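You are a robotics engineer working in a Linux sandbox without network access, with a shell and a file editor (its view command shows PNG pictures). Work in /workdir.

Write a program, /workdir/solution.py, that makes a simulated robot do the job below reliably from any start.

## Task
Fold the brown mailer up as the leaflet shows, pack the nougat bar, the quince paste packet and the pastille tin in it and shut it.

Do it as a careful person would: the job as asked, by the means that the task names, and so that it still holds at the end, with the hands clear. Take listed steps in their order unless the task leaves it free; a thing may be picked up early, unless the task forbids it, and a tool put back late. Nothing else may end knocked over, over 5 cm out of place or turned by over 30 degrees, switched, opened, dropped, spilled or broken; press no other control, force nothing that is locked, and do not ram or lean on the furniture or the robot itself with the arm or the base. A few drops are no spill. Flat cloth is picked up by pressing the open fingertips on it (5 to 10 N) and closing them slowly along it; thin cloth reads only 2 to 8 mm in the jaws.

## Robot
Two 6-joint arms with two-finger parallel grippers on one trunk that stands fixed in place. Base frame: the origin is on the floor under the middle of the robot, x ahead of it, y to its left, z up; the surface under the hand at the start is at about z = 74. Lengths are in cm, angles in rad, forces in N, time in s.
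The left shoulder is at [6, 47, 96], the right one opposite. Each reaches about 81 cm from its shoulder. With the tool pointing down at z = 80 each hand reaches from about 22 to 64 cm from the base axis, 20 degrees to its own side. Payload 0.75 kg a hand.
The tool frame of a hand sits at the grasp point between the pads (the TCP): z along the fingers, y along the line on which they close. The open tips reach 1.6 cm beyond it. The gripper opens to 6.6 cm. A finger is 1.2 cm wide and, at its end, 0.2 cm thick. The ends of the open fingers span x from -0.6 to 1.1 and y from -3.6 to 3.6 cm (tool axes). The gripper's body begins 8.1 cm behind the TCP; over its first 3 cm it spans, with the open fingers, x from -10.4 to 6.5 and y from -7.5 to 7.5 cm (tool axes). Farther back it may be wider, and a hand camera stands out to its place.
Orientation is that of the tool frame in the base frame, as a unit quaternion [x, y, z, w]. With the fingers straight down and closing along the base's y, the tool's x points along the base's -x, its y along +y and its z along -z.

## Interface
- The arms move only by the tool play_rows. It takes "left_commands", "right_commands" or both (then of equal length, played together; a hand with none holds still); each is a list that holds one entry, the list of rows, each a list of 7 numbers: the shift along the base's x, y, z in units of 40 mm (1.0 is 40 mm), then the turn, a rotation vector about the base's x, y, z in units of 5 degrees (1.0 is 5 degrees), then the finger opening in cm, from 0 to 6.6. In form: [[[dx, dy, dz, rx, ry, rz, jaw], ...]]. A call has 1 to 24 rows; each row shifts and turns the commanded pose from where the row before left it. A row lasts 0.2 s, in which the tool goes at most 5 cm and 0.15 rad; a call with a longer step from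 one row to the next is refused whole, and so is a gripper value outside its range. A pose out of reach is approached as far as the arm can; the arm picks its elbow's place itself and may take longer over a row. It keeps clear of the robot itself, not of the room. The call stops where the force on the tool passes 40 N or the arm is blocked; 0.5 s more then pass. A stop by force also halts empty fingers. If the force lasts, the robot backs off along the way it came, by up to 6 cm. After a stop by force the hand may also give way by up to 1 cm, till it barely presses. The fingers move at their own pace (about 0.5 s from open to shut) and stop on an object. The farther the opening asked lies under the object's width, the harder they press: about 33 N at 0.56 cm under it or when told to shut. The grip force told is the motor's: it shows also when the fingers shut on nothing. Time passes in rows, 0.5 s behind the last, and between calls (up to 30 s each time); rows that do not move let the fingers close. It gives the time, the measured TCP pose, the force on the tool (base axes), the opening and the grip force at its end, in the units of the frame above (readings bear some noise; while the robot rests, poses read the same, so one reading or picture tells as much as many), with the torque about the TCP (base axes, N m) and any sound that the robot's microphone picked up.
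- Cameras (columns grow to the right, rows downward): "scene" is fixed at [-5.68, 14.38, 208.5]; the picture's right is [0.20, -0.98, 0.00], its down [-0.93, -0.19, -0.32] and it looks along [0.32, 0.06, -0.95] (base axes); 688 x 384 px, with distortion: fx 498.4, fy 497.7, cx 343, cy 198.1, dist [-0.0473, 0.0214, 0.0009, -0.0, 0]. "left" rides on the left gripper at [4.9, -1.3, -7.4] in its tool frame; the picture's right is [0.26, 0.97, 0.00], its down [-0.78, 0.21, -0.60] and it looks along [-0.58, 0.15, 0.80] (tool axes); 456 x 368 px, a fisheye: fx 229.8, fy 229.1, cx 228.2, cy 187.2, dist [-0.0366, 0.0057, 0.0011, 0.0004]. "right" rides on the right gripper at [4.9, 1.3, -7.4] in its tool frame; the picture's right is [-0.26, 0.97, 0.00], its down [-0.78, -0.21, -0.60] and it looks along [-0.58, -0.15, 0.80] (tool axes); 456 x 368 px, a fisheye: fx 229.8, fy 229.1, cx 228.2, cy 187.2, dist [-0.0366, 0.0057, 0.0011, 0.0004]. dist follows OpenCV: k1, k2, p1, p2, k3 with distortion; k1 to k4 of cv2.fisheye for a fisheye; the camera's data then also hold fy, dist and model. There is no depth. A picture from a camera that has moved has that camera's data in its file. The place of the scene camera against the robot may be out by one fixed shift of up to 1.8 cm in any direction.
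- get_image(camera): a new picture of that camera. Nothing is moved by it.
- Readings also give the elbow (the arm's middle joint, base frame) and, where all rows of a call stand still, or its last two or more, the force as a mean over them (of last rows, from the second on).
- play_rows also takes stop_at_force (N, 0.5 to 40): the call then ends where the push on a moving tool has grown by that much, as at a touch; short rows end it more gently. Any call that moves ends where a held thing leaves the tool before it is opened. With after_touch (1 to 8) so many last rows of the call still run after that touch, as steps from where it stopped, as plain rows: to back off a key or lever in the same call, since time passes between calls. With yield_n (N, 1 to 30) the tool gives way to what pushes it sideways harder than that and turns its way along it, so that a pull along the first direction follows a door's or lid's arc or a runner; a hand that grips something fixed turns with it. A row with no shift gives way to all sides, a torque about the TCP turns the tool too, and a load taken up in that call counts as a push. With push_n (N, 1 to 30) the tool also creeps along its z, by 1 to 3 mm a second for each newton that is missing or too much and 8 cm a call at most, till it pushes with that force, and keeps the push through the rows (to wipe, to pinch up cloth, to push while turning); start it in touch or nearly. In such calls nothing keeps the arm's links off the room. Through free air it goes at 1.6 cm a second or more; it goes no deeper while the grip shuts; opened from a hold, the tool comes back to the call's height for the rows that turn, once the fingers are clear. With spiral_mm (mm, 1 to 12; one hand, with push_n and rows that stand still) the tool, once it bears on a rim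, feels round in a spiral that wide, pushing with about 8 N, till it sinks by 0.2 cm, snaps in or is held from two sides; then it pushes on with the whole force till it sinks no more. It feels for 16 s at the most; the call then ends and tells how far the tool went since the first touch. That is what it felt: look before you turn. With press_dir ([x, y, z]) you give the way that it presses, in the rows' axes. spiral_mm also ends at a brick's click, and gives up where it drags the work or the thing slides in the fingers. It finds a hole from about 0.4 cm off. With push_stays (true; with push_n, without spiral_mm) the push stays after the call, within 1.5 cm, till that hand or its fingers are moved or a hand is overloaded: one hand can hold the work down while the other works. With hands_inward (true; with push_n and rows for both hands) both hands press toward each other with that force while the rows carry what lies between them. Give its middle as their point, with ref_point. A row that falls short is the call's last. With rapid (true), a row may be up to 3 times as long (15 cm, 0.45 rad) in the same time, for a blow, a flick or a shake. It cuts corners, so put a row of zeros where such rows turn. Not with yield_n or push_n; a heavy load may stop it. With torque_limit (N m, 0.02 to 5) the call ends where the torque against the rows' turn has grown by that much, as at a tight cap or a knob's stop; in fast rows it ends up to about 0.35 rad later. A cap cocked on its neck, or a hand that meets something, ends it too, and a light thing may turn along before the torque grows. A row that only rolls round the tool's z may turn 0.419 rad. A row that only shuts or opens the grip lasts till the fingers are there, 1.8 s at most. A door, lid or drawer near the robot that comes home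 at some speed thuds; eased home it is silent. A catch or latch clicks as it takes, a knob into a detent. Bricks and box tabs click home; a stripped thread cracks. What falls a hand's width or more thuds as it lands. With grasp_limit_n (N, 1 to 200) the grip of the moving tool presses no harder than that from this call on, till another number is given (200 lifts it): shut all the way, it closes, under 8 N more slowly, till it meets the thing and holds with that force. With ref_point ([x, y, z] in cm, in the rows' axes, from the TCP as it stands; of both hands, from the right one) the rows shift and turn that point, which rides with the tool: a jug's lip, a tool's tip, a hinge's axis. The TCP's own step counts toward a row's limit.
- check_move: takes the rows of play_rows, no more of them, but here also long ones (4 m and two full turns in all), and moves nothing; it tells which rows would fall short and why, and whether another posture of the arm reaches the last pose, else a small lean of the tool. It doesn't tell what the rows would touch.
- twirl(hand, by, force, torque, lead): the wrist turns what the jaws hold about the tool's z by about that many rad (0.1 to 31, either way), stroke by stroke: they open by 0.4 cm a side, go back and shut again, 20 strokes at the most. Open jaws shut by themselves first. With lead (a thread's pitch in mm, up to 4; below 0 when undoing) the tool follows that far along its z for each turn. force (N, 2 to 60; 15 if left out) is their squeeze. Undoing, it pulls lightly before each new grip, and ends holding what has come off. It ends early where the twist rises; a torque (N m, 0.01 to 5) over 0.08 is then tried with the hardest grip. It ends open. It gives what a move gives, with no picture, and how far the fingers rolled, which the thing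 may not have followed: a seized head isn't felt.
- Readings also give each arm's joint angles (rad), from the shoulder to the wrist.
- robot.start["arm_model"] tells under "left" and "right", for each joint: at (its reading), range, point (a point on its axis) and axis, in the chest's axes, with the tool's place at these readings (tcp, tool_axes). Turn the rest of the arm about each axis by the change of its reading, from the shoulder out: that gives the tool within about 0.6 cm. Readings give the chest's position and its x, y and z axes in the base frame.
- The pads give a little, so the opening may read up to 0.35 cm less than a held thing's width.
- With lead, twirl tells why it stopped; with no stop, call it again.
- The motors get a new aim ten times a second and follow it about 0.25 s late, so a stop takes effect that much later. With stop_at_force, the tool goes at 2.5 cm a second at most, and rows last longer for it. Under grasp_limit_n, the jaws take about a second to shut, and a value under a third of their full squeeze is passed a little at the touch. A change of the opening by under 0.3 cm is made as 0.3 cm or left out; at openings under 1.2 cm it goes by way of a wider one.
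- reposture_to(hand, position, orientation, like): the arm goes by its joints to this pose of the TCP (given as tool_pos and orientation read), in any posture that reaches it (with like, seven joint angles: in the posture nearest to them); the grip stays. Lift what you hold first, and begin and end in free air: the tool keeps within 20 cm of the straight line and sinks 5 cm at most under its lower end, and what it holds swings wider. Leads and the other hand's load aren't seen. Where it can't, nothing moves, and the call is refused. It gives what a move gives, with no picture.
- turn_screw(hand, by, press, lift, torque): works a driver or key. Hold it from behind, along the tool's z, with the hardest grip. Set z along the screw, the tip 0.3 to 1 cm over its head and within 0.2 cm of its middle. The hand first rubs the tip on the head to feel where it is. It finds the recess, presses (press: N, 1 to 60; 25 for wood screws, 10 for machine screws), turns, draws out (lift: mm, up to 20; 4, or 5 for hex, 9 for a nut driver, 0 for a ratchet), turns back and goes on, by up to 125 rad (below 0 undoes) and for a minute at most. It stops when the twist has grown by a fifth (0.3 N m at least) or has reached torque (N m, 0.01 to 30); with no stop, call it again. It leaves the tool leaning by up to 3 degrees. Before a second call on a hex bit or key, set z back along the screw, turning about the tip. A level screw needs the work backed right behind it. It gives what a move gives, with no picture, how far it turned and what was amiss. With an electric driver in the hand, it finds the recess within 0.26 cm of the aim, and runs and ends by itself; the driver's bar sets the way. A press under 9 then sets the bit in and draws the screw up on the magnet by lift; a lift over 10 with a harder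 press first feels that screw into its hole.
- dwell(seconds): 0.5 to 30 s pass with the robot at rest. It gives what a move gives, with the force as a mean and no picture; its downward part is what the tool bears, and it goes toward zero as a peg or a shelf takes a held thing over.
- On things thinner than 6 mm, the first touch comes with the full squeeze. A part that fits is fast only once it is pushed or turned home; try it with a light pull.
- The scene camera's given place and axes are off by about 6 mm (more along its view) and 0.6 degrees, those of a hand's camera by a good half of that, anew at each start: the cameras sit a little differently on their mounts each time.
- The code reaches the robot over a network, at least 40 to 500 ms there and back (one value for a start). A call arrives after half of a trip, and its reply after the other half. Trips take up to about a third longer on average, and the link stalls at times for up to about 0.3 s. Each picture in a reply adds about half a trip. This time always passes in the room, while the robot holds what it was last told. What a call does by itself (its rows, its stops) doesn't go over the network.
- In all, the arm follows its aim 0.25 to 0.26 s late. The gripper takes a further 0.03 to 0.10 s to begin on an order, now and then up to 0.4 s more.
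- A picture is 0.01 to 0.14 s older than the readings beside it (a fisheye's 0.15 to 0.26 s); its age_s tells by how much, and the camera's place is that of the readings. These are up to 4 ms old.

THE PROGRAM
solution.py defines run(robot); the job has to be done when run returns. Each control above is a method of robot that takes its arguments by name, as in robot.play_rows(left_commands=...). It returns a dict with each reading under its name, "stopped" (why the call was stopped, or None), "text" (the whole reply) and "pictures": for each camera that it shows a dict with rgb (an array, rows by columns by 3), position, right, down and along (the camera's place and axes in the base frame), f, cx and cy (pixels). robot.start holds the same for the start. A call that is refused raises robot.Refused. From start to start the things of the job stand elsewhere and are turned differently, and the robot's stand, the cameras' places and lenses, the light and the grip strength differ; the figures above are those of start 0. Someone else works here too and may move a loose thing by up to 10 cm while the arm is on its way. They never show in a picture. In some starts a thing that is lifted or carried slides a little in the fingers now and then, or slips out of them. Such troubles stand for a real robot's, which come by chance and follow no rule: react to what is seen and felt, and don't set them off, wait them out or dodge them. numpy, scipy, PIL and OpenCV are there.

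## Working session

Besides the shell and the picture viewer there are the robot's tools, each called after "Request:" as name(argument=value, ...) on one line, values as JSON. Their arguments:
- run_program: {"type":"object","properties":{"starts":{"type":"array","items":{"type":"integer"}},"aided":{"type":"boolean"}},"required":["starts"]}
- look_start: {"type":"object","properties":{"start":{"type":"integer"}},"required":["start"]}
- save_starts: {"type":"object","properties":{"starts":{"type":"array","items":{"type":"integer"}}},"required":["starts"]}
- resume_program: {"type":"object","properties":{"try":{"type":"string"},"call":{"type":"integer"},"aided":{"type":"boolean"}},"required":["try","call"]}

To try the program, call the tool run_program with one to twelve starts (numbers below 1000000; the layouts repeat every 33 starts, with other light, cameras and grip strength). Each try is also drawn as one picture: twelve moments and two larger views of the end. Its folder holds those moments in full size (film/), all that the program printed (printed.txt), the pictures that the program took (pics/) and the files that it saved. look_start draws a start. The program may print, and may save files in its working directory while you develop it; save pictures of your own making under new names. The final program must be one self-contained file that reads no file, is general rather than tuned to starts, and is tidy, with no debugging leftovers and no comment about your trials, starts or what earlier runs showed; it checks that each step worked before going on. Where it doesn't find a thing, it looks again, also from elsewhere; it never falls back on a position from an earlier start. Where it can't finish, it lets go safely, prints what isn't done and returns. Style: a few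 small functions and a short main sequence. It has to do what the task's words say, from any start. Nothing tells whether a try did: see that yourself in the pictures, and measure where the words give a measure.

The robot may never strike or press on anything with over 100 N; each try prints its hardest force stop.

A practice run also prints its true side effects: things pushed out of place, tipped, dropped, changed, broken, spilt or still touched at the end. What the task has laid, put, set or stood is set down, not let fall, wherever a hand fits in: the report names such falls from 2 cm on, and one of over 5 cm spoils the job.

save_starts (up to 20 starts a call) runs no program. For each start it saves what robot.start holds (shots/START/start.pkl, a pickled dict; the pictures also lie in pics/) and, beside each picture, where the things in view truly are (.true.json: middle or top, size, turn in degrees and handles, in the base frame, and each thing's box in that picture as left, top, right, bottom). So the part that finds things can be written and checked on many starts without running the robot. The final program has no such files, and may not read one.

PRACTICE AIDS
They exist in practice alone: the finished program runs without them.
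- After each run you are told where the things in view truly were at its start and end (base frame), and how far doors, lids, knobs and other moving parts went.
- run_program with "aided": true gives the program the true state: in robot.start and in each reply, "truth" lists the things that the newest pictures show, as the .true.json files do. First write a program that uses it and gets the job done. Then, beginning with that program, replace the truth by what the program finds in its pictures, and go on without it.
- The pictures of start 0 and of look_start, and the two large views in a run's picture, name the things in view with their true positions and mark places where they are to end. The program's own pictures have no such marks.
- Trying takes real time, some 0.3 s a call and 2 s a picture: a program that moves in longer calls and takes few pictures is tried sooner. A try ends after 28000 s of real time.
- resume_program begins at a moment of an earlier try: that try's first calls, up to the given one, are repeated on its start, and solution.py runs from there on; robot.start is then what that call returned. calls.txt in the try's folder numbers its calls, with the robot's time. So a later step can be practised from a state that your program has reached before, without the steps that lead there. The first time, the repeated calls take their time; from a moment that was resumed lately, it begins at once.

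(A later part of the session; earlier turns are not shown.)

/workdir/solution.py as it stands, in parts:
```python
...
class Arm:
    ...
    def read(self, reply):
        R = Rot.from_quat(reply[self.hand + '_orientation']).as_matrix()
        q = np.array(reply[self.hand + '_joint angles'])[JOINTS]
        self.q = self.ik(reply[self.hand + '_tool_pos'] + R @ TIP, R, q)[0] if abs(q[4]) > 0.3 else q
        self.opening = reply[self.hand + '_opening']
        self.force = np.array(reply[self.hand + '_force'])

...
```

```bash
cd /workdir && cat hands.py && cat dev.py exp.py mk.py
```

```text
SIDE = {'left': -1, 'right': 1}
OTHER = {'left': 'right', 'right': 'left'}
FIRST = np.array([31.5, -0.3, TABLE, -98])  # poses of the mailer at which both hands reach what they work on
SECOND = np.array([38.7, 1, TABLE, -93])
THIRD = np.array([33.5, -0.5, TABLE, -90])
WATCH = np.array([18.5, -1, 15])            # where a hand waits, in the mailer's frame


def tool(lean, tilt, eye=-Y):
    """Tool axes: the fingers lean `tilt` degrees off the vertical toward `lean`, the camera is on the side `eye`."""
    z = unit([*lean, 0]) * np.sin(np.radians(tilt)) - Z * np.cos(np.radians(tilt))
    return frame(z, np.cross(z, eye))


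def polar(r, deg):
    return r * np.array([np.cos(np.radians(deg)), np.sin(np.radians(deg))])


def apart(p, q):
    return np.hypot(p[0] - q[0], p[1] - q[1])


def finger(point, R, jaw, side):
    """The waypoint that puts the tip of the finger toward `side` on a point."""
    return np.asarray(point, float) - R[:, 1] * np.sign(R[:, 1] @ side) * jaw / 2, R, jaw


class Hands(Body):
    """Moves in the mailer's frame. Points are given for the right hand, and mirrored for the left."""

    def __init__(self, robot):
        super().__init__(robot)
        self.x, self.latched, self.again = unknown(), [], 0
        self.tint = {camera: grey(picture) for camera, picture in robot.start['pictures'].items()}

    def axes(self, hand):
        return turn(Z, self.x['pose'][3]) * [SIDE[hand], 1, 1]

    def at(self, hand):
        return (self.arm[hand].pose()[0] - self.x['pose'][:3]) @ self.axes(hand)

    def aim(self, hand):
        return (self.arm[hand].aim[0] - self.x['pose'][:3]) @ self.axes(hand)

    def placed(self, hand, path):
        B, out = self.axes(hand), []
        for p, R, jaw, push in (tuple(w) + (None,) * (4 - len(w)) for w in path):
            out.append((None if p is None else self.x['pose'][:3] + B @ p,
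                        None if R is None else B @ R * [1, SIDE[hand], 1], jaw, None if push is None else B @ push))
        return out

    def go(self, hand, *path, **how):
        self.move({hand: self.placed(hand, path)}, **how)

    def fly(self, hand, *path):
        self.travel({hand: self.placed(hand, path)})

    def wait(self, seconds):
        self.note(self.robot.dwell(seconds=seconds))

    def view(self, camera):
        return View(camera, self.picture(camera), self.arm.get(camera), self.tint[camera])

    def picture(self, camera):
        reply = self.robot.get_image(camera=camera)
        self.heard += reply['text']
        return reply['pictures'][camera]

    def look(self, *hands, now={}):
        """Find the mailer again: roughly from above, then closely with these hands' cameras."""
        views = [self.view(c) for c in ('scene', *hands)]
        self.x, _ = fit(views[:1], self.x, {'pose': [2, 2, 0.001, 6]}, (12, 7, 4, 2.5))
        self.x, support = fit(views, self.x, {'pose': [0.5, 0.5, 0.001, 1.5]}, (8, 4, 2.5))
        return support

    def calibrate(self):
        """Find the flat blank, and from pictures of it the offsets of the joints and the cameras."""
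        views, self.x['pose'] = [], FIRST
        for point, R in (((13, -3, 12), tool((-1, 0), 5)), ((17, 6, 7), tool((-1, 0), 40)),
                         ((14, 0, 10), tool((-1, 0.5), 15, (1, 0, 0)))):
            self.travel({h: self.placed(h, [(point, R, 6.6)]) for h in HANDS})
            views += [self.view(h) for h in HANDS]
        for hand in HANDS:
            self.x[hand + ' mount'] = camera_mount([v for v in views if v.name == hand])
        above = self.view('scene')
        self.x['pose'] = find_blank(views + [above], self.x)
        self.x, support = fit(views, self.x, {'pose': [2, 2, 0.001, 4], 'left joints': 0.03, 'right joints': 0.03},
                              (30, 20, 12, 6, 3, 2.5))
        for hand, arm in self.arm.items():
            arm.zero = self.x[hand + ' joints']
            arm.aim = arm.pose() + arm.aim[2:]
        self.x, _ = fit([above], self.x, {'scene': [1.3, 1.3, 1.3, 0.01, 0.01, 0.01]}, (16, 10, 6, 3, 2.5))
        return support

    def hold(self, hand, u, v, R, force=18):
        """Press the card on the table with the shut fingers, and keep it so."""
        self.fly(hand, ((u, v, 10), R, 0), ((u, v, 3),))
        self.go(hand, ((u, v, 0.4),), (None, None, None, -force * Z), step=1.2)

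    def holds(self, hand):
        return self.arm[hand].aim[3].any()

    def check_pinch(self, hand, what, least=0.1):
        if not least < self.arm[hand].opening < 1.6:
            raise Failed(f'the {hand} hand has not got the {what}')

    def let_go(self, hand, jaw=4):
        """Open a pinch and draw the fingers off along themselves."""
        self.go(hand, (None, None, None, 0 * Z), may_stop=True)
        self.grip(hand, jaw, grasp_limit_n=200, rest=1)
        tip, R = self.arm[hand].aim[:2]
        self.move({hand: [(tip - 8 * R[:, 2],)]}, free=True)

    def back_off(self):
        """Free both hands from whatever they were at."""
        for hand, arm in self.arm.items():
            with suppress(Failed):
                if arm.opening < 6 or self.at(hand)[2] < 12:
                    self.let_go(hand, min(6.6, arm.opening + 2.5 * (arm.opening > 0.1)))

    def away(self, *hands):
        """Lift hands off the work, and take them to their own sides, from where their cameras see the mailer."""
        lifts = {}
        for hand in hands:
            u, v, z = self.aim(hand)
            if z < 13 or self.holds(hand):
                lifts[hand] = self.placed(hand, [(None, None, None, 0 * Z), ((u + 0.3, v, z + 1.5),), ((u + 2, v, max(z + 2, 14)),)])
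        with suppress(Failed):
            if lifts:
                self.move(lifts, free=True)
        paths = {h: self.placed(h, [(WATCH, tool((-1, 0), 22), 6.6)]) for h in hands if np.linalg.norm(self.aim(h) - WATCH) > 2}
        if paths:
            self.travel(paths)

    def aside(self, hand):
        """Take a hand high up to its own side, where it is in nobody's way."""
        self.travel({hand: [(np.array([34, -SIDE[hand] * 36, TABLE + 24]), tool((0, SIDE[hand]), 8, X), 6.6)]})
import builtins, pickle, copy, base64, zlib
np.set_printoptions(suppress=True,precision=2,linewidth=200)
LOCAL='PAR' in globals()
LOG=open('log.txt','w')
def print(*a):
    builtins.print(*a,file=LOG,flush=True)
    if globals().get('ECHO'): builtins.print(*a)
SHORT={'front':'F','back':'B','lid':'lid','tuck':'tuck'}
for s_,S_ in (('left','L'),('right','R')):
    for a_,b_ in (('outer','o'),('top','t'),('inner','i'),('front ear','fe'),('back ear','be'),('wing','w')): SHORT[s_+' '+a_]=S_+b_
def crease_name(n): return n[13:].replace('wall top','top').replace(' wall','').replace(' flap','').replace('lid wing','wing')
def devify(Base):
  class Dev(Base):
    def __init__(s,robot):
        s.truth={}; s.fresh=set(); s.t=0; s.calls=0; s.shots=[]; s.looks=[]; s.lags=[]; s.marks={}; s.stops=0; s.take(robot.start); s.model={k:robot.start.get(k) for k in robot.start if k not in('pictures','truth')}; super().__init__(robot)
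    def take(s,rep):
        s.fresh=set()
        for t in rep.get('truth',[]) or []: s.truth[t['name']]=t; s.fresh.add(t['name'])
    def note(s,rep):
        super().note(rep); s.last={k:np.array(v) for k,v in rep.items() if k.endswith('torque')}; s.take(rep); s.t=rep['time_s']; s.calls+=1
        x=[l for l in rep['text'].split('\n') if l and not l.startswith(('left_','right_','chest','time_s','left joints','right joints','stopped','stops so far','left hand out','right hand out','scene','picture'))]
        if x: print('TEXT',x)
        if 'out of reach' in rep['text']: print('TEXT',[l for l in rep['text'].split('\n') if 'out of reach' in l])
    def move(s,paths,**k):
        t0={h:s.arm[h].told for h in paths}; free=k.pop('free',False); super().move(paths,**k)
        for h in paths if free else ():
            a=s.arm[h]; t=a.told; d=dict(h=h,t=s.t,q=a.q,told=t,way=a.way,run=a.goal-a.turned); a.settle(); s.lags.append({**d,'new':a.told})
    def ang(s): return {crease_name(n):t['now'] for n,t in s.truth.items() if 'now' in t}
    def pose(s): m=s.truth['brown mailer']; return np.array([*m['centre'][:2],74,m['yaw']])
    def cheat(s): s.x.update(s.ang())
    def picture(s,c):
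        rep=s.robot.get_image(camera=c); s.calls+=1; s.take(rep); s.heard+=rep['text']
        return rep['pictures'][c]
    def view(s,c):
        v=super().view(c)
        if not LOCAL:
            s.shots.append(dict(cam=c,pic={**v.data,'rgb':cv2.imencode('.png',np.asarray(v.data['rgb']))[1]},q=getattr(v,'q',None),opening=getattr(v,'opening',None),x=dict(s.x),ang=s.ang(),fresh={crease_name(n) for n in s.fresh},truth=dict(s.truth),t=s.t,tag=getattr(s,'tag','')))
        return v
    def mark(s,name):
        d={k:v for k,v in s.__dict__.items() if k not in('robot','arm','shots','marks','lags','looks')}; d['heard']=''
        s.marks[name]=copy.deepcopy(dict(job=d,arm={h:a.__dict__ for h,a in s.arm.items()})); print('==',name,s.calls,round(s.t))
        if LOCAL: s.robot.store(name,s.marks[name])
    @classmethod
    def restore(cls,robot,mark):
        s=cls.__new__(cls); s.__dict__.update(mark['job']); s.robot=robot; s.shots=[]; s.looks=[]; s.lags=[]; s.marks={}; s.arm={}; s.stops=0
        for h,d in mark['arm'].items(): s.arm[h]=Arm.__new__(Arm); s.arm[h].__dict__.update(d); 'goal' in d or s.arm[h].forget()
        return s
    def dump(s): pickle.dump(dict(model=s.model,shots=s.shots,lags=s.lags,looks=s.looks),open('views.pkl','wb')); pickle.dump(s.marks,open('marks.pkl','wb'))
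    def state(s):
        m=s.truth.get('brown mailer')
        if not m: return ''
        d=(s.x['pose']-s.pose()-s.bias)[[0,1,3]]; out=[]; said=s.__dict__.setdefault('said',{})
        for n,t in s.truth.items():
            if 'now' in t and abs(t['now']-said.get(n,0))>2.5: said[n]=t['now']; out.append(f"{SHORT[crease_name(n)]}={t['now']:.0f}")
        return (f"box{d.round(1)}" if (abs(d)>[.35,.35,1.5]).any() else '')+('t%.0f '%m['tilt'] if m['tilt']>1.5 else ' ')+' '.join(out)
    def show(s,tag,h,snap=True,peek=False,**kw):
        a=s.arm[h]; s.tag=tag
        if peek and not LOCAL: s.view('scene')
        e=s.at(h)-s.aim(h); F=a.force@s.axes(h); print(tag,h[0],*(['e',e.round(1)] if abs(e).max()>.35 else []),*(['F',F.round()] if abs(F).max()>13 else []),s.state())
        if snap and LOCAL: s.robot.snap(tag,**kw)
  return Dev
def play(Job,robot,STEPS):
    R=globals().get('RESUME') if LOCAL or robot.start['time_s']>1 else None; names=[n for n,_ in STEPS]; last=globals().get('LAST') or names[-1]
    b=Job.restore(robot,R[1]) if R else Job(robot)
    try:
        for name,step in STEPS[names.index(R[0]) if R else 0:names.index(last)+1]: b.mark(name); step(b)
        b.mark((names+['last'])[names.index(last)+1])
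        print('DONE',{SHORT[k]:v for k,v in b.ang().items()})
    except Failed as e: print('FAILED',e); b.show('failed','right',peek=True); b.back_off()
    except Exception:
        import traceback; print(traceback.format_exc())
    finally: print('time',b.t); b.dump()
class Job(devify(Hands)):
    bias=np.zeros(4); seed=0; said={}
    def look(s,*cams,now={}):
        k=len(s.shots); prior=dict(s.x)
        if not LOCAL: s.picture('scene')
        s.cheat(); n=super().look(*cams); d=s.x['pose']-s.pose()-s.bias; print('  look',n,d[[0,1,3]])
        if not LOCAL: s.looks.append(dict(shots=list(range(k,len(s.shots))),prior=prior,now=now,bias=s.bias,t=s.t,pose=s.pose(),ang=s.ang()))
        if np.abs(d[:2]).max()>.6 or abs(d[3])>2.5: s.x['pose']=s.pose()+s.bias; print('  LOST',d)
    def calibrate(b):
        super().calibrate(); b.bias = b.x['pose'] - b.pose(); b.seed = b.seed or int(abs(b.bias[3]) * 1e4); print('calib', b.bias, np.degrees(b.x['left joints']), np.degrees(b.x['right joints']))
    def state_of(s,tag,h,peek=False):
        s.said={k:v for k,v in s.said.items() if h+' wall top' not in k and h+' inner' not in k}; s.show(f'{tag} {s.arm[h].opening} z{s.at(h)[2]:.1f}',h,peek,peek)
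    def order(s,*V): i=PAR.get('var',0) if LOCAL else s.seed; return [V[(i+j)%len(V)] for j in range(len(V))]
    def pick(s,*V): return s.order(*V)[0]
    def log(s,tag,hand,edge,out,snap=False):
        a=s.arm[hand]; R=s.axes(hand).T@a.pose()[1]; y=R[:,1]*np.sign(R[:,1]@out); o=s.at(hand)+y*a.opening/2-edge
        print('  ',tag,'jaw',a.opening,'out %.2f z %.2f'%(o@out,o[2]),'F',(a.force@s.axes(hand)).round(),s.state())
        if snap and LOCAL: s.robot.snap(tag)
def sides(b):
    for hand in HANDS:
        achieve(b, f'crease the {hand} flap', crease_flap, hand, {hand + ' inner': 10}, {hand + ' inner': 19}, 6)
    achieve(b, 'crease a wing', crease_wing, 'right', {'right wing': 8}, {'right wing': 15}, 6)
STEPS=[('place',lambda b:achieve(b, 'lay the blank out', lay_out, 'right')),('sides',sides),
 ('front',lambda b:achieve(b, 'fold the front wall', fold_front, 'right', {'front': 80}, {'front': 87, 'left front ear': -14, 'right front ear': -14})),
 ('back',lambda b:achieve(b, 'fold the back wall', fold_back, 'right', {'back': 62}, {'back': 72, 'lid': -44, 'right wing': 5})),
 ('right',lambda b:fold_side(b,'right')),('left',lambda b:fold_side(b,'left')),('near',lambda b:achieve(b, 'draw the tray near', draw_near, 'right')),('pack',pack),
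 ('flaps',lambda b:achieve(b, 'fold the flaps of the lid', fold_flaps, 'left', {'tuck': 35}, {'lid': 12, 'tuck': 55, 'left wing': 103, 'right wing': 103})),
 ('shut',lambda b:achieve(b, 'shut the lid', tuck_in, 'left', {'lid': 82}, {'lid': 90, 'tuck': 88}, 4))]
def run(robot): play(Job,robot,STEPS)
"""python mk.py [RUN STEP] [to=STEP] [NAME=val]: write solution.py (dev build), to be resumed from that run's mark"""
import sys,pickle,base64,zlib
a=[x for x in sys.argv[1:] if '=' not in x]; kw=dict(x.split('=') for x in sys.argv[1:] if '=' in x)
name=kw.pop('as',a[1] if a else None)
src='\n\n'.join(open(p).read() for p in open('parts').read().split())+f"\nLAST={kw.pop('to',None)!r}\n"+''.join(f'{k}={v}\n' for k,v in kw.items())
if a:
    m=pickle.load(open(f'runs/{a[0]}/marks.pkl','rb'))[a[1]]; print('resume at call',m['job']['calls'],'t',m['job']['t'])
    src+=f"RESUME={name!r},pickle.loads(zlib.decompress(base64.b64decode({base64.b64encode(zlib.compress(pickle.dumps(m)))!r})))\n"
open('solution.py','w').write(src)
```

```bash
cd /workdir && sed -n 1,300p steps.py
```

```text
FLAT = {**dict.fromkeys(CREASES, 0.0), 'pose': np.zeros(4)}


def ramp(a, *knots):
    """Interpolate in a table whose first column is a."""
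    return [np.interp(a, [k[0] for k in knots], column) for column in list(zip(*knots))[1:]]


def riding(panel, point, R, angles):
    """Where a point and axes given on the flat blank go when the creases take these angles."""
    S, t = fold({**FLAT, **angles})[panel]
    return S @ point + t, S @ R


def achieve(b, what, step, hand, least={}, now={}, tries=3):
    """Repeat a step till it ends well and the creases are seen beyond `least`; `now` is where it should leave them."""
    for b.again in range(tries):
        print('--', what, b.again, round(b.t))  #dev
        try:
            step(b, hand)
            fault = None
        except Failed as why:
            fault = why
            b.show('fault', hand, peek=True)  #dev
            b.back_off()
        free = [h for h in HANDS if not b.holds(h)]
        b.away(*free)
        b.look(*free, now=now)
        b.show('out', hand)  #dev
        if not fault and all(b.x[name] > angle for name, angle in least.items()):
            return
        print(f'{what}: {fault or "not far enough"}')
    raise Failed(f'could not {what}')


def seek(b, name):
    """Where a good lies; if no camera shows it, the hands look from above the table."""
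    for spot in (None, (36, 28), (44, 14), (28, 20)):
        if spot:
            b.travel({h: [(np.array([spot[0], -SIDE[h] * spot[1], TABLE + 24]), tool((0, SIDE[h]), 15, -X), 6.6)] for h in HANDS})
        found = [f for camera in ('scene', *HANDS) if (f := find_good(b.view(camera), b.x, name))]
        if found:
            return min(found, key=lambda f: f[2])[:2]
    raise Failed(f'the {name} is not to be seen')


def choose_grip(b, *places):
    """A hand, and its axes at each place (middle, turn), for holding a good across its width as upright as can be."""
    for tilt in (0, 12, -12, 25, -25, 40, -40):
        for hand in sorted(HANDS, key=lambda h: SIDE[h] * places[0][0][1]):
            options = [[R for R in (turn(Z, yaw + flip) @ tool((1, 0), tilt, X) for flip in (0, 180))
                        if all(b.arm[hand].fits(middle + z * Z, R) for z in (0, 15 - middle[2] + TABLE))]
                       for middle, yaw in places]
            if all(options):
                return hand, *(min(Rs, key=lambda R: np.abs((middle + BULK @ R.T)[:, 0] - 38).max())
                               for Rs, (middle, _) in zip(options, places))
    raise Failed('a good is out of reach')


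def pick_up(b, name, middle, turned, goal, yaw):
    """Close in on a good and grip it; gives the hand, and its axes for the goal."""
    for leeway in (1, 1, 1.5, 2.5):
        middle = np.r_[middle[:2], TABLE + 0.45]
        hand, R, S = choose_grip(b, (middle, turned), (goal, yaw))
        b.aside(OTHER[hand])
        b.travel({hand: [(middle + 14.5 * Z, R, 6.6), (middle + 8 * Z,)]})
        seen = find_good(b.view(hand), b.x, name)
        print('  good', name, hand, middle[:2], round(turned), seen and (seen[0][:2], round(seen[1]), round(float(seen[2]), 1)), b.truth.get(name, {}).get('centre'), b.truth.get(name, {}).get('yaw'))  #dev
        if seen and seen[2] < leeway and apart(seen[0], middle) < 3 and abs(off := (seen[1] - turned + 90) % 180 - 90) < 12:
            middle[:2] = seen[0][:2]
            b.move({hand: [(middle + 4 * Z, turn(Z, off) @ R), (middle,)]}, step=1.5, rest=1, stop_at_force=25)
            b.grip(hand, 0, grasp_limit_n=7, rest=4)
            b.show(f'gripped {b.arm[hand].opening}', hand)  #dev
            b.move({hand: [(middle + 2 * Z,), (middle + 9.5 * Z,)]}, free=True)
            return hand, S
        b.move({hand: [(middle + 14.5 * Z,)]}, free=True)
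        middle, turned = seen[:2] if seen else seek(b, name)
    raise Failed(f'the {name} could not be made out')


def carry(b, name, goal, yaw):
    """Take a good to a goal, coming in low from the side, and fetch it again if it gets lost on the way."""
    goal = goal + 0.55 * Z
    for _ in range(6):
        middle, turned = seek(b, name)
        if apart(middle, goal) < 5:
            return
        try:
            hand, S = pick_up(b, name, middle, turned, goal, yaw)
            arm, above = b.arm[hand], np.r_[goal[:2], TABLE + 10]
            if arm.opening > 1:
                b.travel({hand: [(np.r_[goal[0], -SIDE[hand] * max(21, abs(goal[1])), above[2]], S, 0)]})
            if arm.opening > 1:
                b.move({hand: [(above,)]}, rest=1, free=True)
            if held := arm.opening > 1:
                b.move({hand: [(goal + 2.5 * Z,), (goal,)]}, step=1.5, rest=1, may_stop=True)
            b.grip(hand, GOODS[name][1] + 0.9, grasp_limit_n=200, rest=1)
            b.show(f'set {held} {b.truth.get(name, {}).get("centre")} {goal}', hand)  #dev
            b.move({hand: [(np.r_[arm.aim[0][:2], TABLE + 15],)]}, free=True)
            if held:
                return
            print(f'the {name} is not in the fingers')
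        except Failed as why:
            print(why)
            b.back_off()
    raise Failed(f'could not carry the {name}')


def clear_room(b):
    """Move the goods that lie where the blank is to go."""
    for name in GOODS:
        middle, _ = seek(b, name)
        if -29 < middle[1] < 29:
            carry(b, name, np.array([48.5, -23, TABLE]), 0)


def pressing(b, hand, pose, spot):
    """The waypoint that puts the shut fingers on a spot of the blank at this pose, leaning as the reach asks."""
    tip = pose[:3] + turn(Z, pose[3]) @ (SIDE[hand] * spot[0], spot[1], 0.4)
    out = (tip - b.arm[hand].points[0])[:2]
    return tip, tool(out, *ramp(np.linalg.norm(out), (28, -20), (44, 0), (56, 20), (68, 45)), -X), 0


def drag(b, goal):
    """Slide the blank toward a pose, with a fingertip on each side of it."""
    for share in (1.08, 0.5, 0.25):
        poses = np.linspace(b.x['pose'], b.x['pose'] + share * (goal - b.x['pose']), 6)
        spots = {h: next((s for s in ((14, 0), (12, 9), (11, 18.5), (19, 0), (12, -9))
                          if all(b.arm[h].fits(*pressing(b, h, p, s)[:2]) for p in poses[[0, -1]])), None) for h in HANDS}
        if all(spots.values()):
            break
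    else:
        raise Failed('the blank is out of reach')
    print('  drag', share, spots, b.x['pose'])  #dev
    paths = {h: [pressing(b, h, p, spots[h]) for p in poses] for h in HANDS}
    b.travel({h: [(p[0][0] + 8 * Z, p[0][1], 0), (p[0][0] + 2 * Z,)] for h, p in paths.items()})
    b.move({h: [(p[0][0] + 0.6 * Z,), p[0], (*p[0], -6 * Z), *((*w, 3.5 * unit(p[-1][0] - p[0][0]) - 6 * Z) for w in p)]
            for h, p in paths.items()}, step=1.5, rest=1, may_stop=True)
    tips = {h: b.arm[h].pose()[0] for h in HANDS}
    b.x['pose'] = min(poses, key=lambda p: sum(apart(pressing(b, h, p, spots[h])[0], tips[h]) for h in HANDS))
    b.move({h: [(p, None, None, 0 * Z), (p + 2 * Z,), (p + 10 * Z, None, 6.6)] for h, p in tips.items()}, free=True, may_stop=True)
    b.look(*HANDS)


def shift(b, goal):
    """Bring the blank to a pose."""
    for _ in range(6):
        if np.all(np.abs(b.x['pose'] - goal) < (0.8, 1.2, 1, 2.5)):
            return
        drag(b, goal)
    if np.any(np.abs(b.x['pose'] - goal) > (2, 3, 1, 6)):
        raise Failed('the blank does not slide into place')


def lay_out(b, _):
    """Make room, and bring the blank to where both hands reach it."""
    b.calibrate()
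    clear_room(b)
    b.away(*HANDS)
    b.look(*HANDS)
    shift(b, FIRST)
    b.calibrate()


def lift_edge(b, hand, edge, out, lean, top, squeeze, press, slide=0.5):
    """Crease a flat panel: one fingertip presses at the crease, the other nips the free edge, and the hand rolls up."""
    out = np.array([*out, 0.0])
    edge, axis = np.array([*edge, 0.55 * np.sin(np.radians(lean))]), np.cross(out, Z)
    along = axis * np.sign(axis @ (-1, 1, 0))
    R = tool(along[:2], lean, -along)

    def outer(d, z, a):
        return finger(edge + d * out + z * Z, turn(axis, a) @ R, 6.6, out)

    b.away(OTHER[hand])
    b.fly(hand, outer(1, 6, -5), outer(0.7, 1.5, -5))
    b.look(hand)
    b.go(hand, outer(0.7, 0.8, -6), outer(0.7, 0, -6), (None, None, None, -2 * Z), outer(-slide, 0, -5), step=0.5, grasp_limit_n=squeeze)
    edge += out * min(0, (b.at(hand) - outer(0, 0, -5)[0]) @ out)
    b.go(hand, (*outer(-0.3, 0, -3), -9 * Z), (None, None, 6.2), angle=0.03, rest=2)
    b.log('shut', hand, edge, out)  #dev
    push = -np.clip(9 + press - b.arm[hand].force[2], 4, 24) * Z
    b.go(hand, (None, None, None, push), *[(*finger(edge - 6.6 * out + CARD * Z, turn(axis, a) @ R, 6.3, -out)[:2], 4)
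                                           for a in (0, 1.5, 3, 6, top)], angle=0.05, may_stop=True)
    b.log(f'top {squeeze} {press}', hand, edge, out, True)  #dev
    b.grip(hand, 6.6, grasp_limit_n=200)
    p = b.at(hand)
    b.go(hand, (None, None, None, 0 * Z), (p + 0.5 * out + Z,), (p + 2 * out + 5 * Z,), free=True)


def crease_flap(b, hand):
    shift(b, FIRST)
    lift_edge(b, hand, (22.92, 0), (1, 0), 8, 44, *((5, 20), (6, 21), (4, 18))[b.again % 3])


def crease_wing(b, hand):
    shift(b, FIRST)
    lift_edge(b, hand, (13.9, 18.3), (1, 0), 36, 36, *((4, 18), (6, 21), (5, 18))[b.again % 3])


def crease_front(b, hand):
    shift(b, SECOND)
    lift_edge(b, hand, (6, -12.1), (0, -1), 30, 42, *((12, 26), (14, 26), (12, 23), (16, 28))[b.again % 4], 0.8)


def fold_front(b, hand):
    """Get a finger under the front wall and fold it far over, so that it springs back to upright."""
    def behind(a):
        r, low, tilt, jaw = ramp(a, (8, 6.1, 0.3, 8, 6.6), (20, 6.1, 1.2, 8, 6.6), (45, 6.2, 1.3, 8, 6.6), (70, 5.6, 0.3, 10, 5),
                                 (110, 5, 0, 15, 3), (150, 5.3, 0, 15, 2.2))
        p = polar(r, a) + polar(CARD / 2, a - 90) - (0, low)
        return finger((3.5, -5.65 - p[0], p[1] + CARD / 2), turn(Y, 27) @ tool((0, 1), tilt, X), jaw, -Y)

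    if b.x['front'] < 9:
        achieve(b, 'crease the front wall', crease_front, hand, {'front': 9}, {'front': 16}, 7)
    b.hold(OTHER[hand], -0.3, 2.6, tool((-1, 0), 38), 20)
    start = 8 if b.x['front'] < 45 else b.x['front'] - 20
    p, R, jaw = behind(start)
    b.fly(hand, (p + (0, -1.1, 7), R, jaw), (p + (0, -1.1, 1.5),))
    b.go(hand, (p - 1.1 * Y,), *map(behind, np.linspace(start, 95, 8)), step=1.2)
    b.show('front 95', hand, peek=True)  #dev
    top = b.pick(157, 162)
    b.go(hand, *map(behind, np.linspace(95, top, 6)), (None, None, None, (0, 3, -8)), step=1, rest=3, may_stop=True)
    b.show(f'front max {top}', hand, peek=True)  #dev
    b.wait(14)
    b.go(hand, (None, None, None, 0 * Z), *map(behind, (130, 105, 80)), step=2)
    b.away(*HANDS)


GRIP = np.array([10.2, 16.3, CARD / 2]), turn(Z, 10) @ tool((-1, 0), 90)    # on the wing


def carried(back, lid, wing):
    return riding('right wing', *GRIP, {'back': back, 'lid': lid, 'right wing': wing})


def take_wing(b, hand):
    """Pinch a wing, which stands a little off the table or, after a try that fell short, in the air."""
    p, R = carried(0, 0, 40)

    def under(u, z):
        return finger((u, p[1] + (u - p[0]) * R[1, 2] / R[0, 2], z), R, 6.6, X)

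    if b.x['back'] < 12:
        b.fly(hand, under(15.4, 4), under(14.9, 1.6))
        b.go(hand, under(14.6, 0.5), under(13.2, 0.5), under(p[0] + 0.6, 0.9), step=0.9)
        b.go(hand, (p, R, 0), step=0.7, rest=2)
    else:
        p, R = carried(b.x['back'], b.x['lid'], max(25, b.x[hand + ' wing']))
        b.fly(hand, (p - 7 * R[:, 2], R, 6))
        b.go(hand, (p,), step=1.5)
        b.grip(hand, 0, rest=2)
    b.show(f'pinch {b.arm[hand].opening}', hand)  #dev
    b.check_pinch(hand, 'wing')


def fold_back(b, hand):
    """Carry the lid forward by its wing, which folds the back wall far over."""
    if b.x['back'] < 12 and b.x[hand + ' wing'] < 7:
        achieve(b, 'crease a wing', crease_wing, hand, {hand + ' wing': 8}, {hand + ' wing': 15}, 6)
        shift(b, SECOND)
    b.hold(OTHER[hand], -3, -2.2, tool((-0.6, 1), 15, Y), 22)
    b.look(hand)
    take_wing(b, hand)
    knots = (0, 0, 40), (50, 0, 28), (68, 0, 20), (88, -8, -15), (107, -36, 3), (136, -82, 10)
    b.go(hand, *[carried(a, *ramp(a, *knots)) for a in np.linspace(max(0, b.x['back']), 136, 15)],
         (None, None, None, (0, -2, -6)), step=1.5, rest=3, may_stop=True)
    b.show('back max', hand, peek=True)  #dev
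    b.wait(12)
    b.go(hand, (*carried(120, -72, 10), None, 0 * Z), carried(104, -58, 10), carried(88, -42, 10), step=2)
    b.let_go(hand, 4.5)
    b.away(*HANDS)


ASTRIDE = tool((0, 1), 22)                  # one finger on each side of a side wall


def steady(b, hand):
    """Keep the box on the table with this hand: by its side wall once that is finished, else by the bottom."""
    if b.holds(hand):
        return
    if hand in b.latched:
        b.fly(hand, ((9, -3.5, 10.5), ASTRIDE, 4), ((9, -2.3, 7.5),))
        b.go(hand, ((9, -0.5, 3),), step=1.5)
        b.grip(hand, 0, rest=1)
        b.check_pinch(hand, 'side wall')
        b.go(hand, (None, None, None, -17 * Z), rest=1, may_stop=True)
    else:
        b.hold(hand, 3.6, -2.2, tool((-1, 0), 28, X))
    b.show(f'steady {b.arm[hand].opening}', hand)  #dev
    b.look(OTHER[hand])


def fold_ears(b, hand):
    """Sweep the ears of one side inward with the shut fingers; w is 1 at the back and -1 at the front."""
    def behind(a):
        r, z = ramp(a, (30, 3.6, 1.6), (80, 3.6, 2.2), (160, 3.1, 1.3))
        p = polar(r, a) + polar(0.7 if a < 60 else 0.35, a - 90)
        return (9 + p[0], w * (5.65 - p[1]), z), tool((-1, 0.2 + 0.2 * w), 45, (0, -1, 0.3 + 0.3 * w)), 0
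```

```bash
cd /workdir && sed -n 300,570p steps.py
```

```text
    steady(b, OTHER[hand])
    for w, wall in ((1, 'back'), (-1, 'front')):
        ear = b.x[f'{hand} {wall} ear']
        if ear < 78:
            v = w * (8 + 4 / np.tan(np.radians(b.x[wall] - 4)) - 0.09 * min(0, ear))
            b.fly(hand, ((18, v, 8), *behind(0)[1:]), ((16.5, v, 2),))
            b.go(hand, ((12.6, v, 1.6),), *map(behind, np.linspace(0, 170, 15)), step=1.5, rest=1, may_stop=True)
            b.show('ear', hand, peek=True, at=(5, 0, 3), zoom=1.4)  #dev
            b.go(hand, behind(145), behind(120), behind(90), ((14, w * 2.5, 2.5),), ((19, w * 2.5, 6),), free=True)


def on_flap(outer, bend, along):
    """A place (u, z) on the outside of the inner wall, `along` from its crease."""
    return ((9.33, CARD / 2) + polar(6.51, outer) + polar(0.66, outer + bend / 2) + polar(along, outer + bend)
            + polar(CARD / 2, outer + bend - 90))


def round_wall(r, a):
    """The waypoint that puts the shut fingertips at this distance and angle from the outer wall's crease."""
    u, z = polar(r, a)
    return (9.5 + u, 0, z + CARD / 2), tool((-1, 0), 48), 0


def raise_wall(b, hand):
    """Get under the flap's edge and swing it up; then push the outer wall itself upright, and let it spring back."""
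    steady(b, OTHER[hand])
    chord = np.linalg.norm(on_flap(0, b.x[hand + ' top'] + b.x[hand + ' inner'], 6.42) - (9.5, 0))
    arc = [round_wall(chord - d, a) for d, a in ((0.6, 2.5), (1.2, 10), (1.6, 22), (2, 36), (2.3, 50), (2.4, 65), (2.4, 80))]
    b.fly(hand, round_wall(18, 40))
    b.fly(hand, round_wall(17, 15), round_wall(16, 7))
    b.go(hand, round_wall(14.5, 2.3), *arc, step=1)
    b.show('swung', hand, peek=True)  #dev
    b.go(hand, round_wall(11, 60), round_wall(11.5, 30), round_wall(9, 11), round_wall(7, 12))
    b.go(hand, *[round_wall(5.5, a) for a in (17, 30, 45, 60, 75, 88, 97)], step=1.1, may_stop=True)
    b.show('pushed', hand, peek=True)  #dev
    b.go(hand, round_wall(5.6, 80), round_wall(5.6, 55), round_wall(12, 35), free=True)


def hold_front(b, hand):
    """Pinch the front wall from above, stand it upright and press the box on the table with it."""
    def grip(off, a):
        R = turn(X, 90) @ tool((-1, 0), 12, X)
        return riding('front', (2, -9.4, CARD / 2) - off * R[:, 2], R, {'front': a})

    a = (b.x['front'] + 90) / 2
    b.fly(hand, (*grip(10, a), 4.5), grip(5, a))
    b.go(hand, grip(0, a), step=1.5)
    b.grip(hand, 0, rest=2)
    b.check_pinch(hand, 'front wall')
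    b.go(hand, (*grip(0, 93), None, -14 * Z), rest=1)
    b.show('front held', hand, peek=True)  #dev


def hold_back(b, hand):
    """Pinch the back wall from the side, across its flat ear, and stand it upright."""
    def grip(off, a):
        R = turn(X, -90) @ tool((-1, 0), 54, X)
        return riding('back', (7.6, 8.5, CARD / 2) - off * R[:, 2] * (1.2, 0.7, 0), R, {'back': a})

    a = b.x['back']
    p, R = grip(8, a)
    b.fly(hand, (p + (2, 0, 4), R, 5), (p,))
    b.go(hand, grip(0, a), step=1.5)
    b.grip(hand, 0, rest=2)
    b.check_pinch(hand, 'back wall')
    b.go(hand, (None, None, None, -5 * Z), (*grip(0, (a + 90) / 2), None, -9 * Z), grip(0, 91), angle=0.07, rest=2)
    b.show('upright', hand, peek=True, eye=(-18, -40, 30), at=(-9, 0, 6))  #dev


def square_up(b, hand):
    """Have this hand hold the back wall upright; the other keeps the box in place meanwhile."""
    b.away(*HANDS)
    b.look(*HANDS)
    hold_front(b, OTHER[hand])
    b.look(hand, now={'front': 90})
    hold_back(b, hand)
    b.let_go(OTHER[hand])
    b.away(OTHER[hand])
    b.look(OTHER[hand], now={'front': 86, 'back': 91})


def tips(P, Q):
    """The waypoint that puts the inner fingertip at P and the outer at Q, both given as (u, z)."""
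    d = np.subtract(Q, P)
    tilt = np.degrees(np.arctan2(-d[1], d[0]))
    v, lean = ramp(tilt, (5, -0.5, 22), (28, 0, 0))
    return (P[0] + d[0] / 2, v, P[1] + d[1] / 2), turn(Y, tilt) @ tool((0, 1), lean), np.hypot(*d)


def roll(b, hand):
    """Carry the flap up, over and down with one finger while the other backs the outer wall; work the tabs to their slots."""
    path = [*(round_wall(5.7, a) for a in (55, 70, 86)), tips((10, 7.6), (10.6, 5.8))]
    for bend, along, z in ((45, 3, 5.8), (70, 3, 5.2), (95, 3, 4.7), (120, 3.5, 4), (148, 4.6, 2.9)):
        path.append(tips(on_flap(88, bend, along), polar(z, 88) + (9.5, CARD / 2)))
    b.fly(hand, round_wall(18, 40))
    b.fly(hand, round_wall(18, 22), round_wall(15, 9))
    b.go(hand, round_wall(9, 11), round_wall(7, 12), round_wall(5.6, 20), round_wall(5.6, 35), step=1.5)
    b.go(hand, *path, step=0.7, may_stop=True)
    b.state_of('rolled', hand, True)  #dev
    b.wait(b.pick(0.5, 6, 6, 0.5))
    b.go(hand, ((9, -0.5, 3.1), turn(Y, -3) @ ASTRIDE, 1.2), step=0.4, angle=0.03, may_stop=True)
    b.state_of('near', hand)  #dev
    b.grip(hand, 0, grasp_limit_n=8, rest=1)
    b.go(hand, ((9, -0.5, 2.4), None, None, -13 * Z), step=0.4, may_stop=True)
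    b.state_of('wiped', hand)  #dev
    b.go(hand, ((9.5, -0.5, 2.2), turn(Y, -15) @ ASTRIDE), angle=0.04, rest=4, grasp_limit_n=200, may_stop=True)
    b.state_of('turned', hand)  #dev
    b.let_go(hand, 3.2)
    b.state_of('off', hand, True)  #dev


def press_wall(b, hand, u, v, force):
    """Lay the shut fingers across the top of a side wall, with their tips at u and v, and press."""
    b.fly(hand, ((u + 1, v, 11), tool((-1, 0), 48), 0), ((u, v, 8.2),))
    b.go(hand, ((u, v, 6.3), None, None, -force * Z), step=0.7, rest=2, may_stop=True)
    b.state_of('pressed', hand)  #dev


def latch(b, hand):
    """Roll a side wall over its ears, and press till the tabs are heard to click."""
    if not b.again:
        b.heard = ''
    if b.latched:
        steady(b, OTHER[hand])
    else:
        square_up(b, OTHER[hand])
    for _ in range(3):
        roll(b, hand)
        press_wall(b, hand, 7.2, 0, 14)
        b.go(hand, (None, None, None, 0 * Z), ((9, 0, 11),), free=True)
        if 'click' in b.heard:
            b.latched.append(hand)
            b.x.update({'front': 89, 'back': 89, **{f'{hand} {n}': 90 for n in ('front ear', 'back ear', 'outer', 'top', 'inner')}})
            return
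    raise Failed('the tabs do not click')


def fold_side(b, hand):
    ears = {f'{hand} {wall} ear': 85 for wall in ('front', 'back')}
    achieve(b, f'fold the {hand} ears', fold_ears, hand, dict.fromkeys(ears, 74), ears, 4)
    achieve(b, f'raise the {hand} wall', raise_wall, hand, {hand + ' outer': 38}, {hand + ' outer': 53, hand + ' inner': 25}, 4)
    achieve(b, f'latch the {hand} wall', latch, hand)
    if len(b.latched) == 1:
        b.let_go(OTHER[hand])
        b.away(*HANDS)
        b.look(*HANDS)


def draw_near(b, hand):
    """Slide the finished tray to where the hands reach round its lid."""
    steady(b, hand)
    b.go(hand, (None, None, None, 0 * Z))
    b.x['pose'] = THIRD
    b.go(hand, ((9, -0.5, 3), ASTRIDE), step=1.5, rest=1)
    b.let_go(hand)


def pack(b):
    for layer, name in enumerate(('nougat bar', 'quince paste packet', 'pastille tin')):
        b.look()
        carry(b, name, b.x['pose'][:3] + b.axes('right') @ (0, 0.2, CARD + layer * THICK), b.x['pose'][3])
    b.away(*HANDS)
    b.look(*HANDS, now={'lid': -44})
    b.show('packed', 'left')  #dev


WING = np.array([8.25, 20.1, CARD / 2]), X, frame(turn(Z, 20) @ -X, -Z)     # of each of the lid's flaps: a point of
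TUCK = np.array([3, 23.1, CARD / 2]), Y, frame(turn(Z, -45) @ -Y, Z)        # its crease, the way out, the tool's axes
UPRIGHT = -11                               # the lid's angle while its flaps are folded


def on_lid(flap, out, front, back, lid=UPRIGHT):
    """The waypoint that puts the fingertips this far out from a flap's crease and before the lid."""
    crease, way, R = flap
    return *riding('lid', crease + out * way + (front + back) / 2 * Z, R, {'back': 90, 'lid': lid}), front - back


def hold_lid(b, hand):
    """Pinch the lid across its wing, and stand it up."""
    lid = b.x['lid']
    b.fly(hand, on_lid(WING, 9, 3.3, -3.3, lid))
    b.go(hand, on_lid(WING, -2, 3.3, -3.3, lid), step=2)
    b.grip(hand, 0, rest=1)
    b.check_pinch(hand, 'lid')
    b.go(hand, (None, None, None, -3 * Z), *(on_lid(WING, -2, 0, 0, a) for a in np.linspace(lid, UPRIGHT, 4)),
         (None, None, None, -12 * Z), step=1.5, rest=1, may_stop=True)
    b.show(f'lid held {b.arm[hand].opening}', hand, peek=True, **LIDVIEW)  #dev


def bend_flap(b, hand, flap, radius, top):
    """Swing a flap forward with one finger, while the other stays behind the lid."""
    def behind(a):
        return on_lid(flap, *(polar(radius, a) + polar(CARD / 2, a - 90)), -0.6)

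    b.fly(hand, on_lid(flap, 10, -2, -2))
    b.go(hand, on_lid(flap, radius, -2, -2), *map(behind, np.linspace(0, top, 10)), step=1.3, may_stop=True)


def fold_wing(b, hand):
    """Fold a wing flat on the lid and keep the two pinched."""
    bend_flap(b, hand, WING, 3.6, 150)
    b.grip(hand, 0, rest=2)
    b.show(f'wing {b.arm[hand].opening}', hand, peek=True, **LIDVIEW)  #dev
    b.check_pinch(hand, 'folded wing', 0.33)


def fold_flaps(b, hand):
    """Crease both wings and the tuck, and then the lid itself, so that it stands forward."""
    other = OTHER[hand]
    hold_lid(b, hand)
    fold_wing(b, other)
    b.go(other, (None, None, None, -12 * Z), may_stop=True)
    b.let_go(hand, 5)
    b.go(hand, on_lid(WING, 10, 2.5, -2.5), free=True)
    fold_wing(b, hand)
    b.wait(12)
    b.let_go(hand, 6)
    bend_flap(b, hand, TUCK, 4.4, 110)
    b.show('tuck', hand, peek=True, **LIDVIEW)  #dev
    b.go(hand, on_lid(TUCK, 3, 3, -0.6), on_lid(TUCK, 8, 3, -0.6), free=True)
    b.away(hand)
    b.go(other, (None, None, None, -3 * Z), *(on_lid(WING, -2, 0, 0, a) for a in np.linspace(UPRIGHT, 52, 6)), may_stop=True)
    b.wait(5)
    b.show('forward', other, peek=True, **LIDVIEW)  #dev
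    b.go(other, on_lid(WING, -2, 0, 0, 35), on_lid(WING, -2, 0, 0, 18))
    b.let_go(other, 6)


def wedge(lid, tuck, off=0):
    """The waypoint that puts one fingertip on the lid and the other on its tuck."""
    place = fold({**FLAT, 'back': 89, 'lid': lid, 'tuck': tuck})
    P, Q = (place[n][0] @ (3, v, 0) + place[n][1] for n, v in (('lid', 20.1), ('tuck', 26.4)))
    R = turn(Q - P, *ramp(lid, (5, -55), (55, -10))) @ frame(np.cross(X, Q - P), Q - P)
    return (P + Q) / 2 - off * R[:, 2], R, np.linalg.norm(Q - P)


def pressing_lid(lid, pitch):
    """The waypoint that puts the rear one of the open fingers on the lid."""
    point, _ = riding('lid', (3, 20.1, 0), np.eye(3), {'back': 90, 'lid': lid})
    return finger(point, turn(X, pitch) @ tool((-1, 0), 10, X), 6, Y)


def tuck_in(b, hand):
    """Lower the lid with its tuck bent far enough to pass inside the front wall, and press it home."""
    lid, tuck, bent = b.x['lid'], b.x['tuck'], 122 + 5 * b.again
    press_wall(b, OTHER[hand], 7.7, -2.5, 15)
    if b.at(OTHER[hand])[2] < 5.8:
        raise Failed('the finger missed the side wall')
    b.look(hand)
    b.fly(hand, wedge(lid, tuck, 6))
    b.go(hand, wedge(lid, tuck, 1), *(wedge(a, tuck) for a in np.linspace(lid, max(lid, 44), 7)),
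         *(wedge(max(lid, 45), a) for a in np.linspace(tuck, bent, 4)), step=1.2, may_stop=True)
    b.show('wedged', hand, peek=True, **LIDVIEW)  #dev
    b.go(hand, wedge(57, bent), wedge(66, bent), step=1, may_stop=True)
    b.show('lid 66', hand, peek=True, **LIDVIEW)  #dev
    b.go(OTHER[hand], (None, None, None, 0 * Z), ((13, -2.5, 10),), free=True)
    b.go(hand, pressing_lid(68, 25), pressing_lid(80, 18), pressing_lid(91, 10), (None, None, None, -7 * Z), step=1, may_stop=True)
    b.show('home', hand, peek=True, **LIDVIEW)  #dev
    b.wait(12)
    b.away(*HANDS)
LIDVIEW = dict(eye=(30, -30, 32), at=(0, 2, 10), zoom=1.1)  #dev
```

```bash
cd /workdir && python mk.py && python -c "import ast;ast.parse(open('solution.py').read())" && tail -3 solution.py
```

```text
def run(robot): play(Job,robot,STEPS)

LAST=None
```

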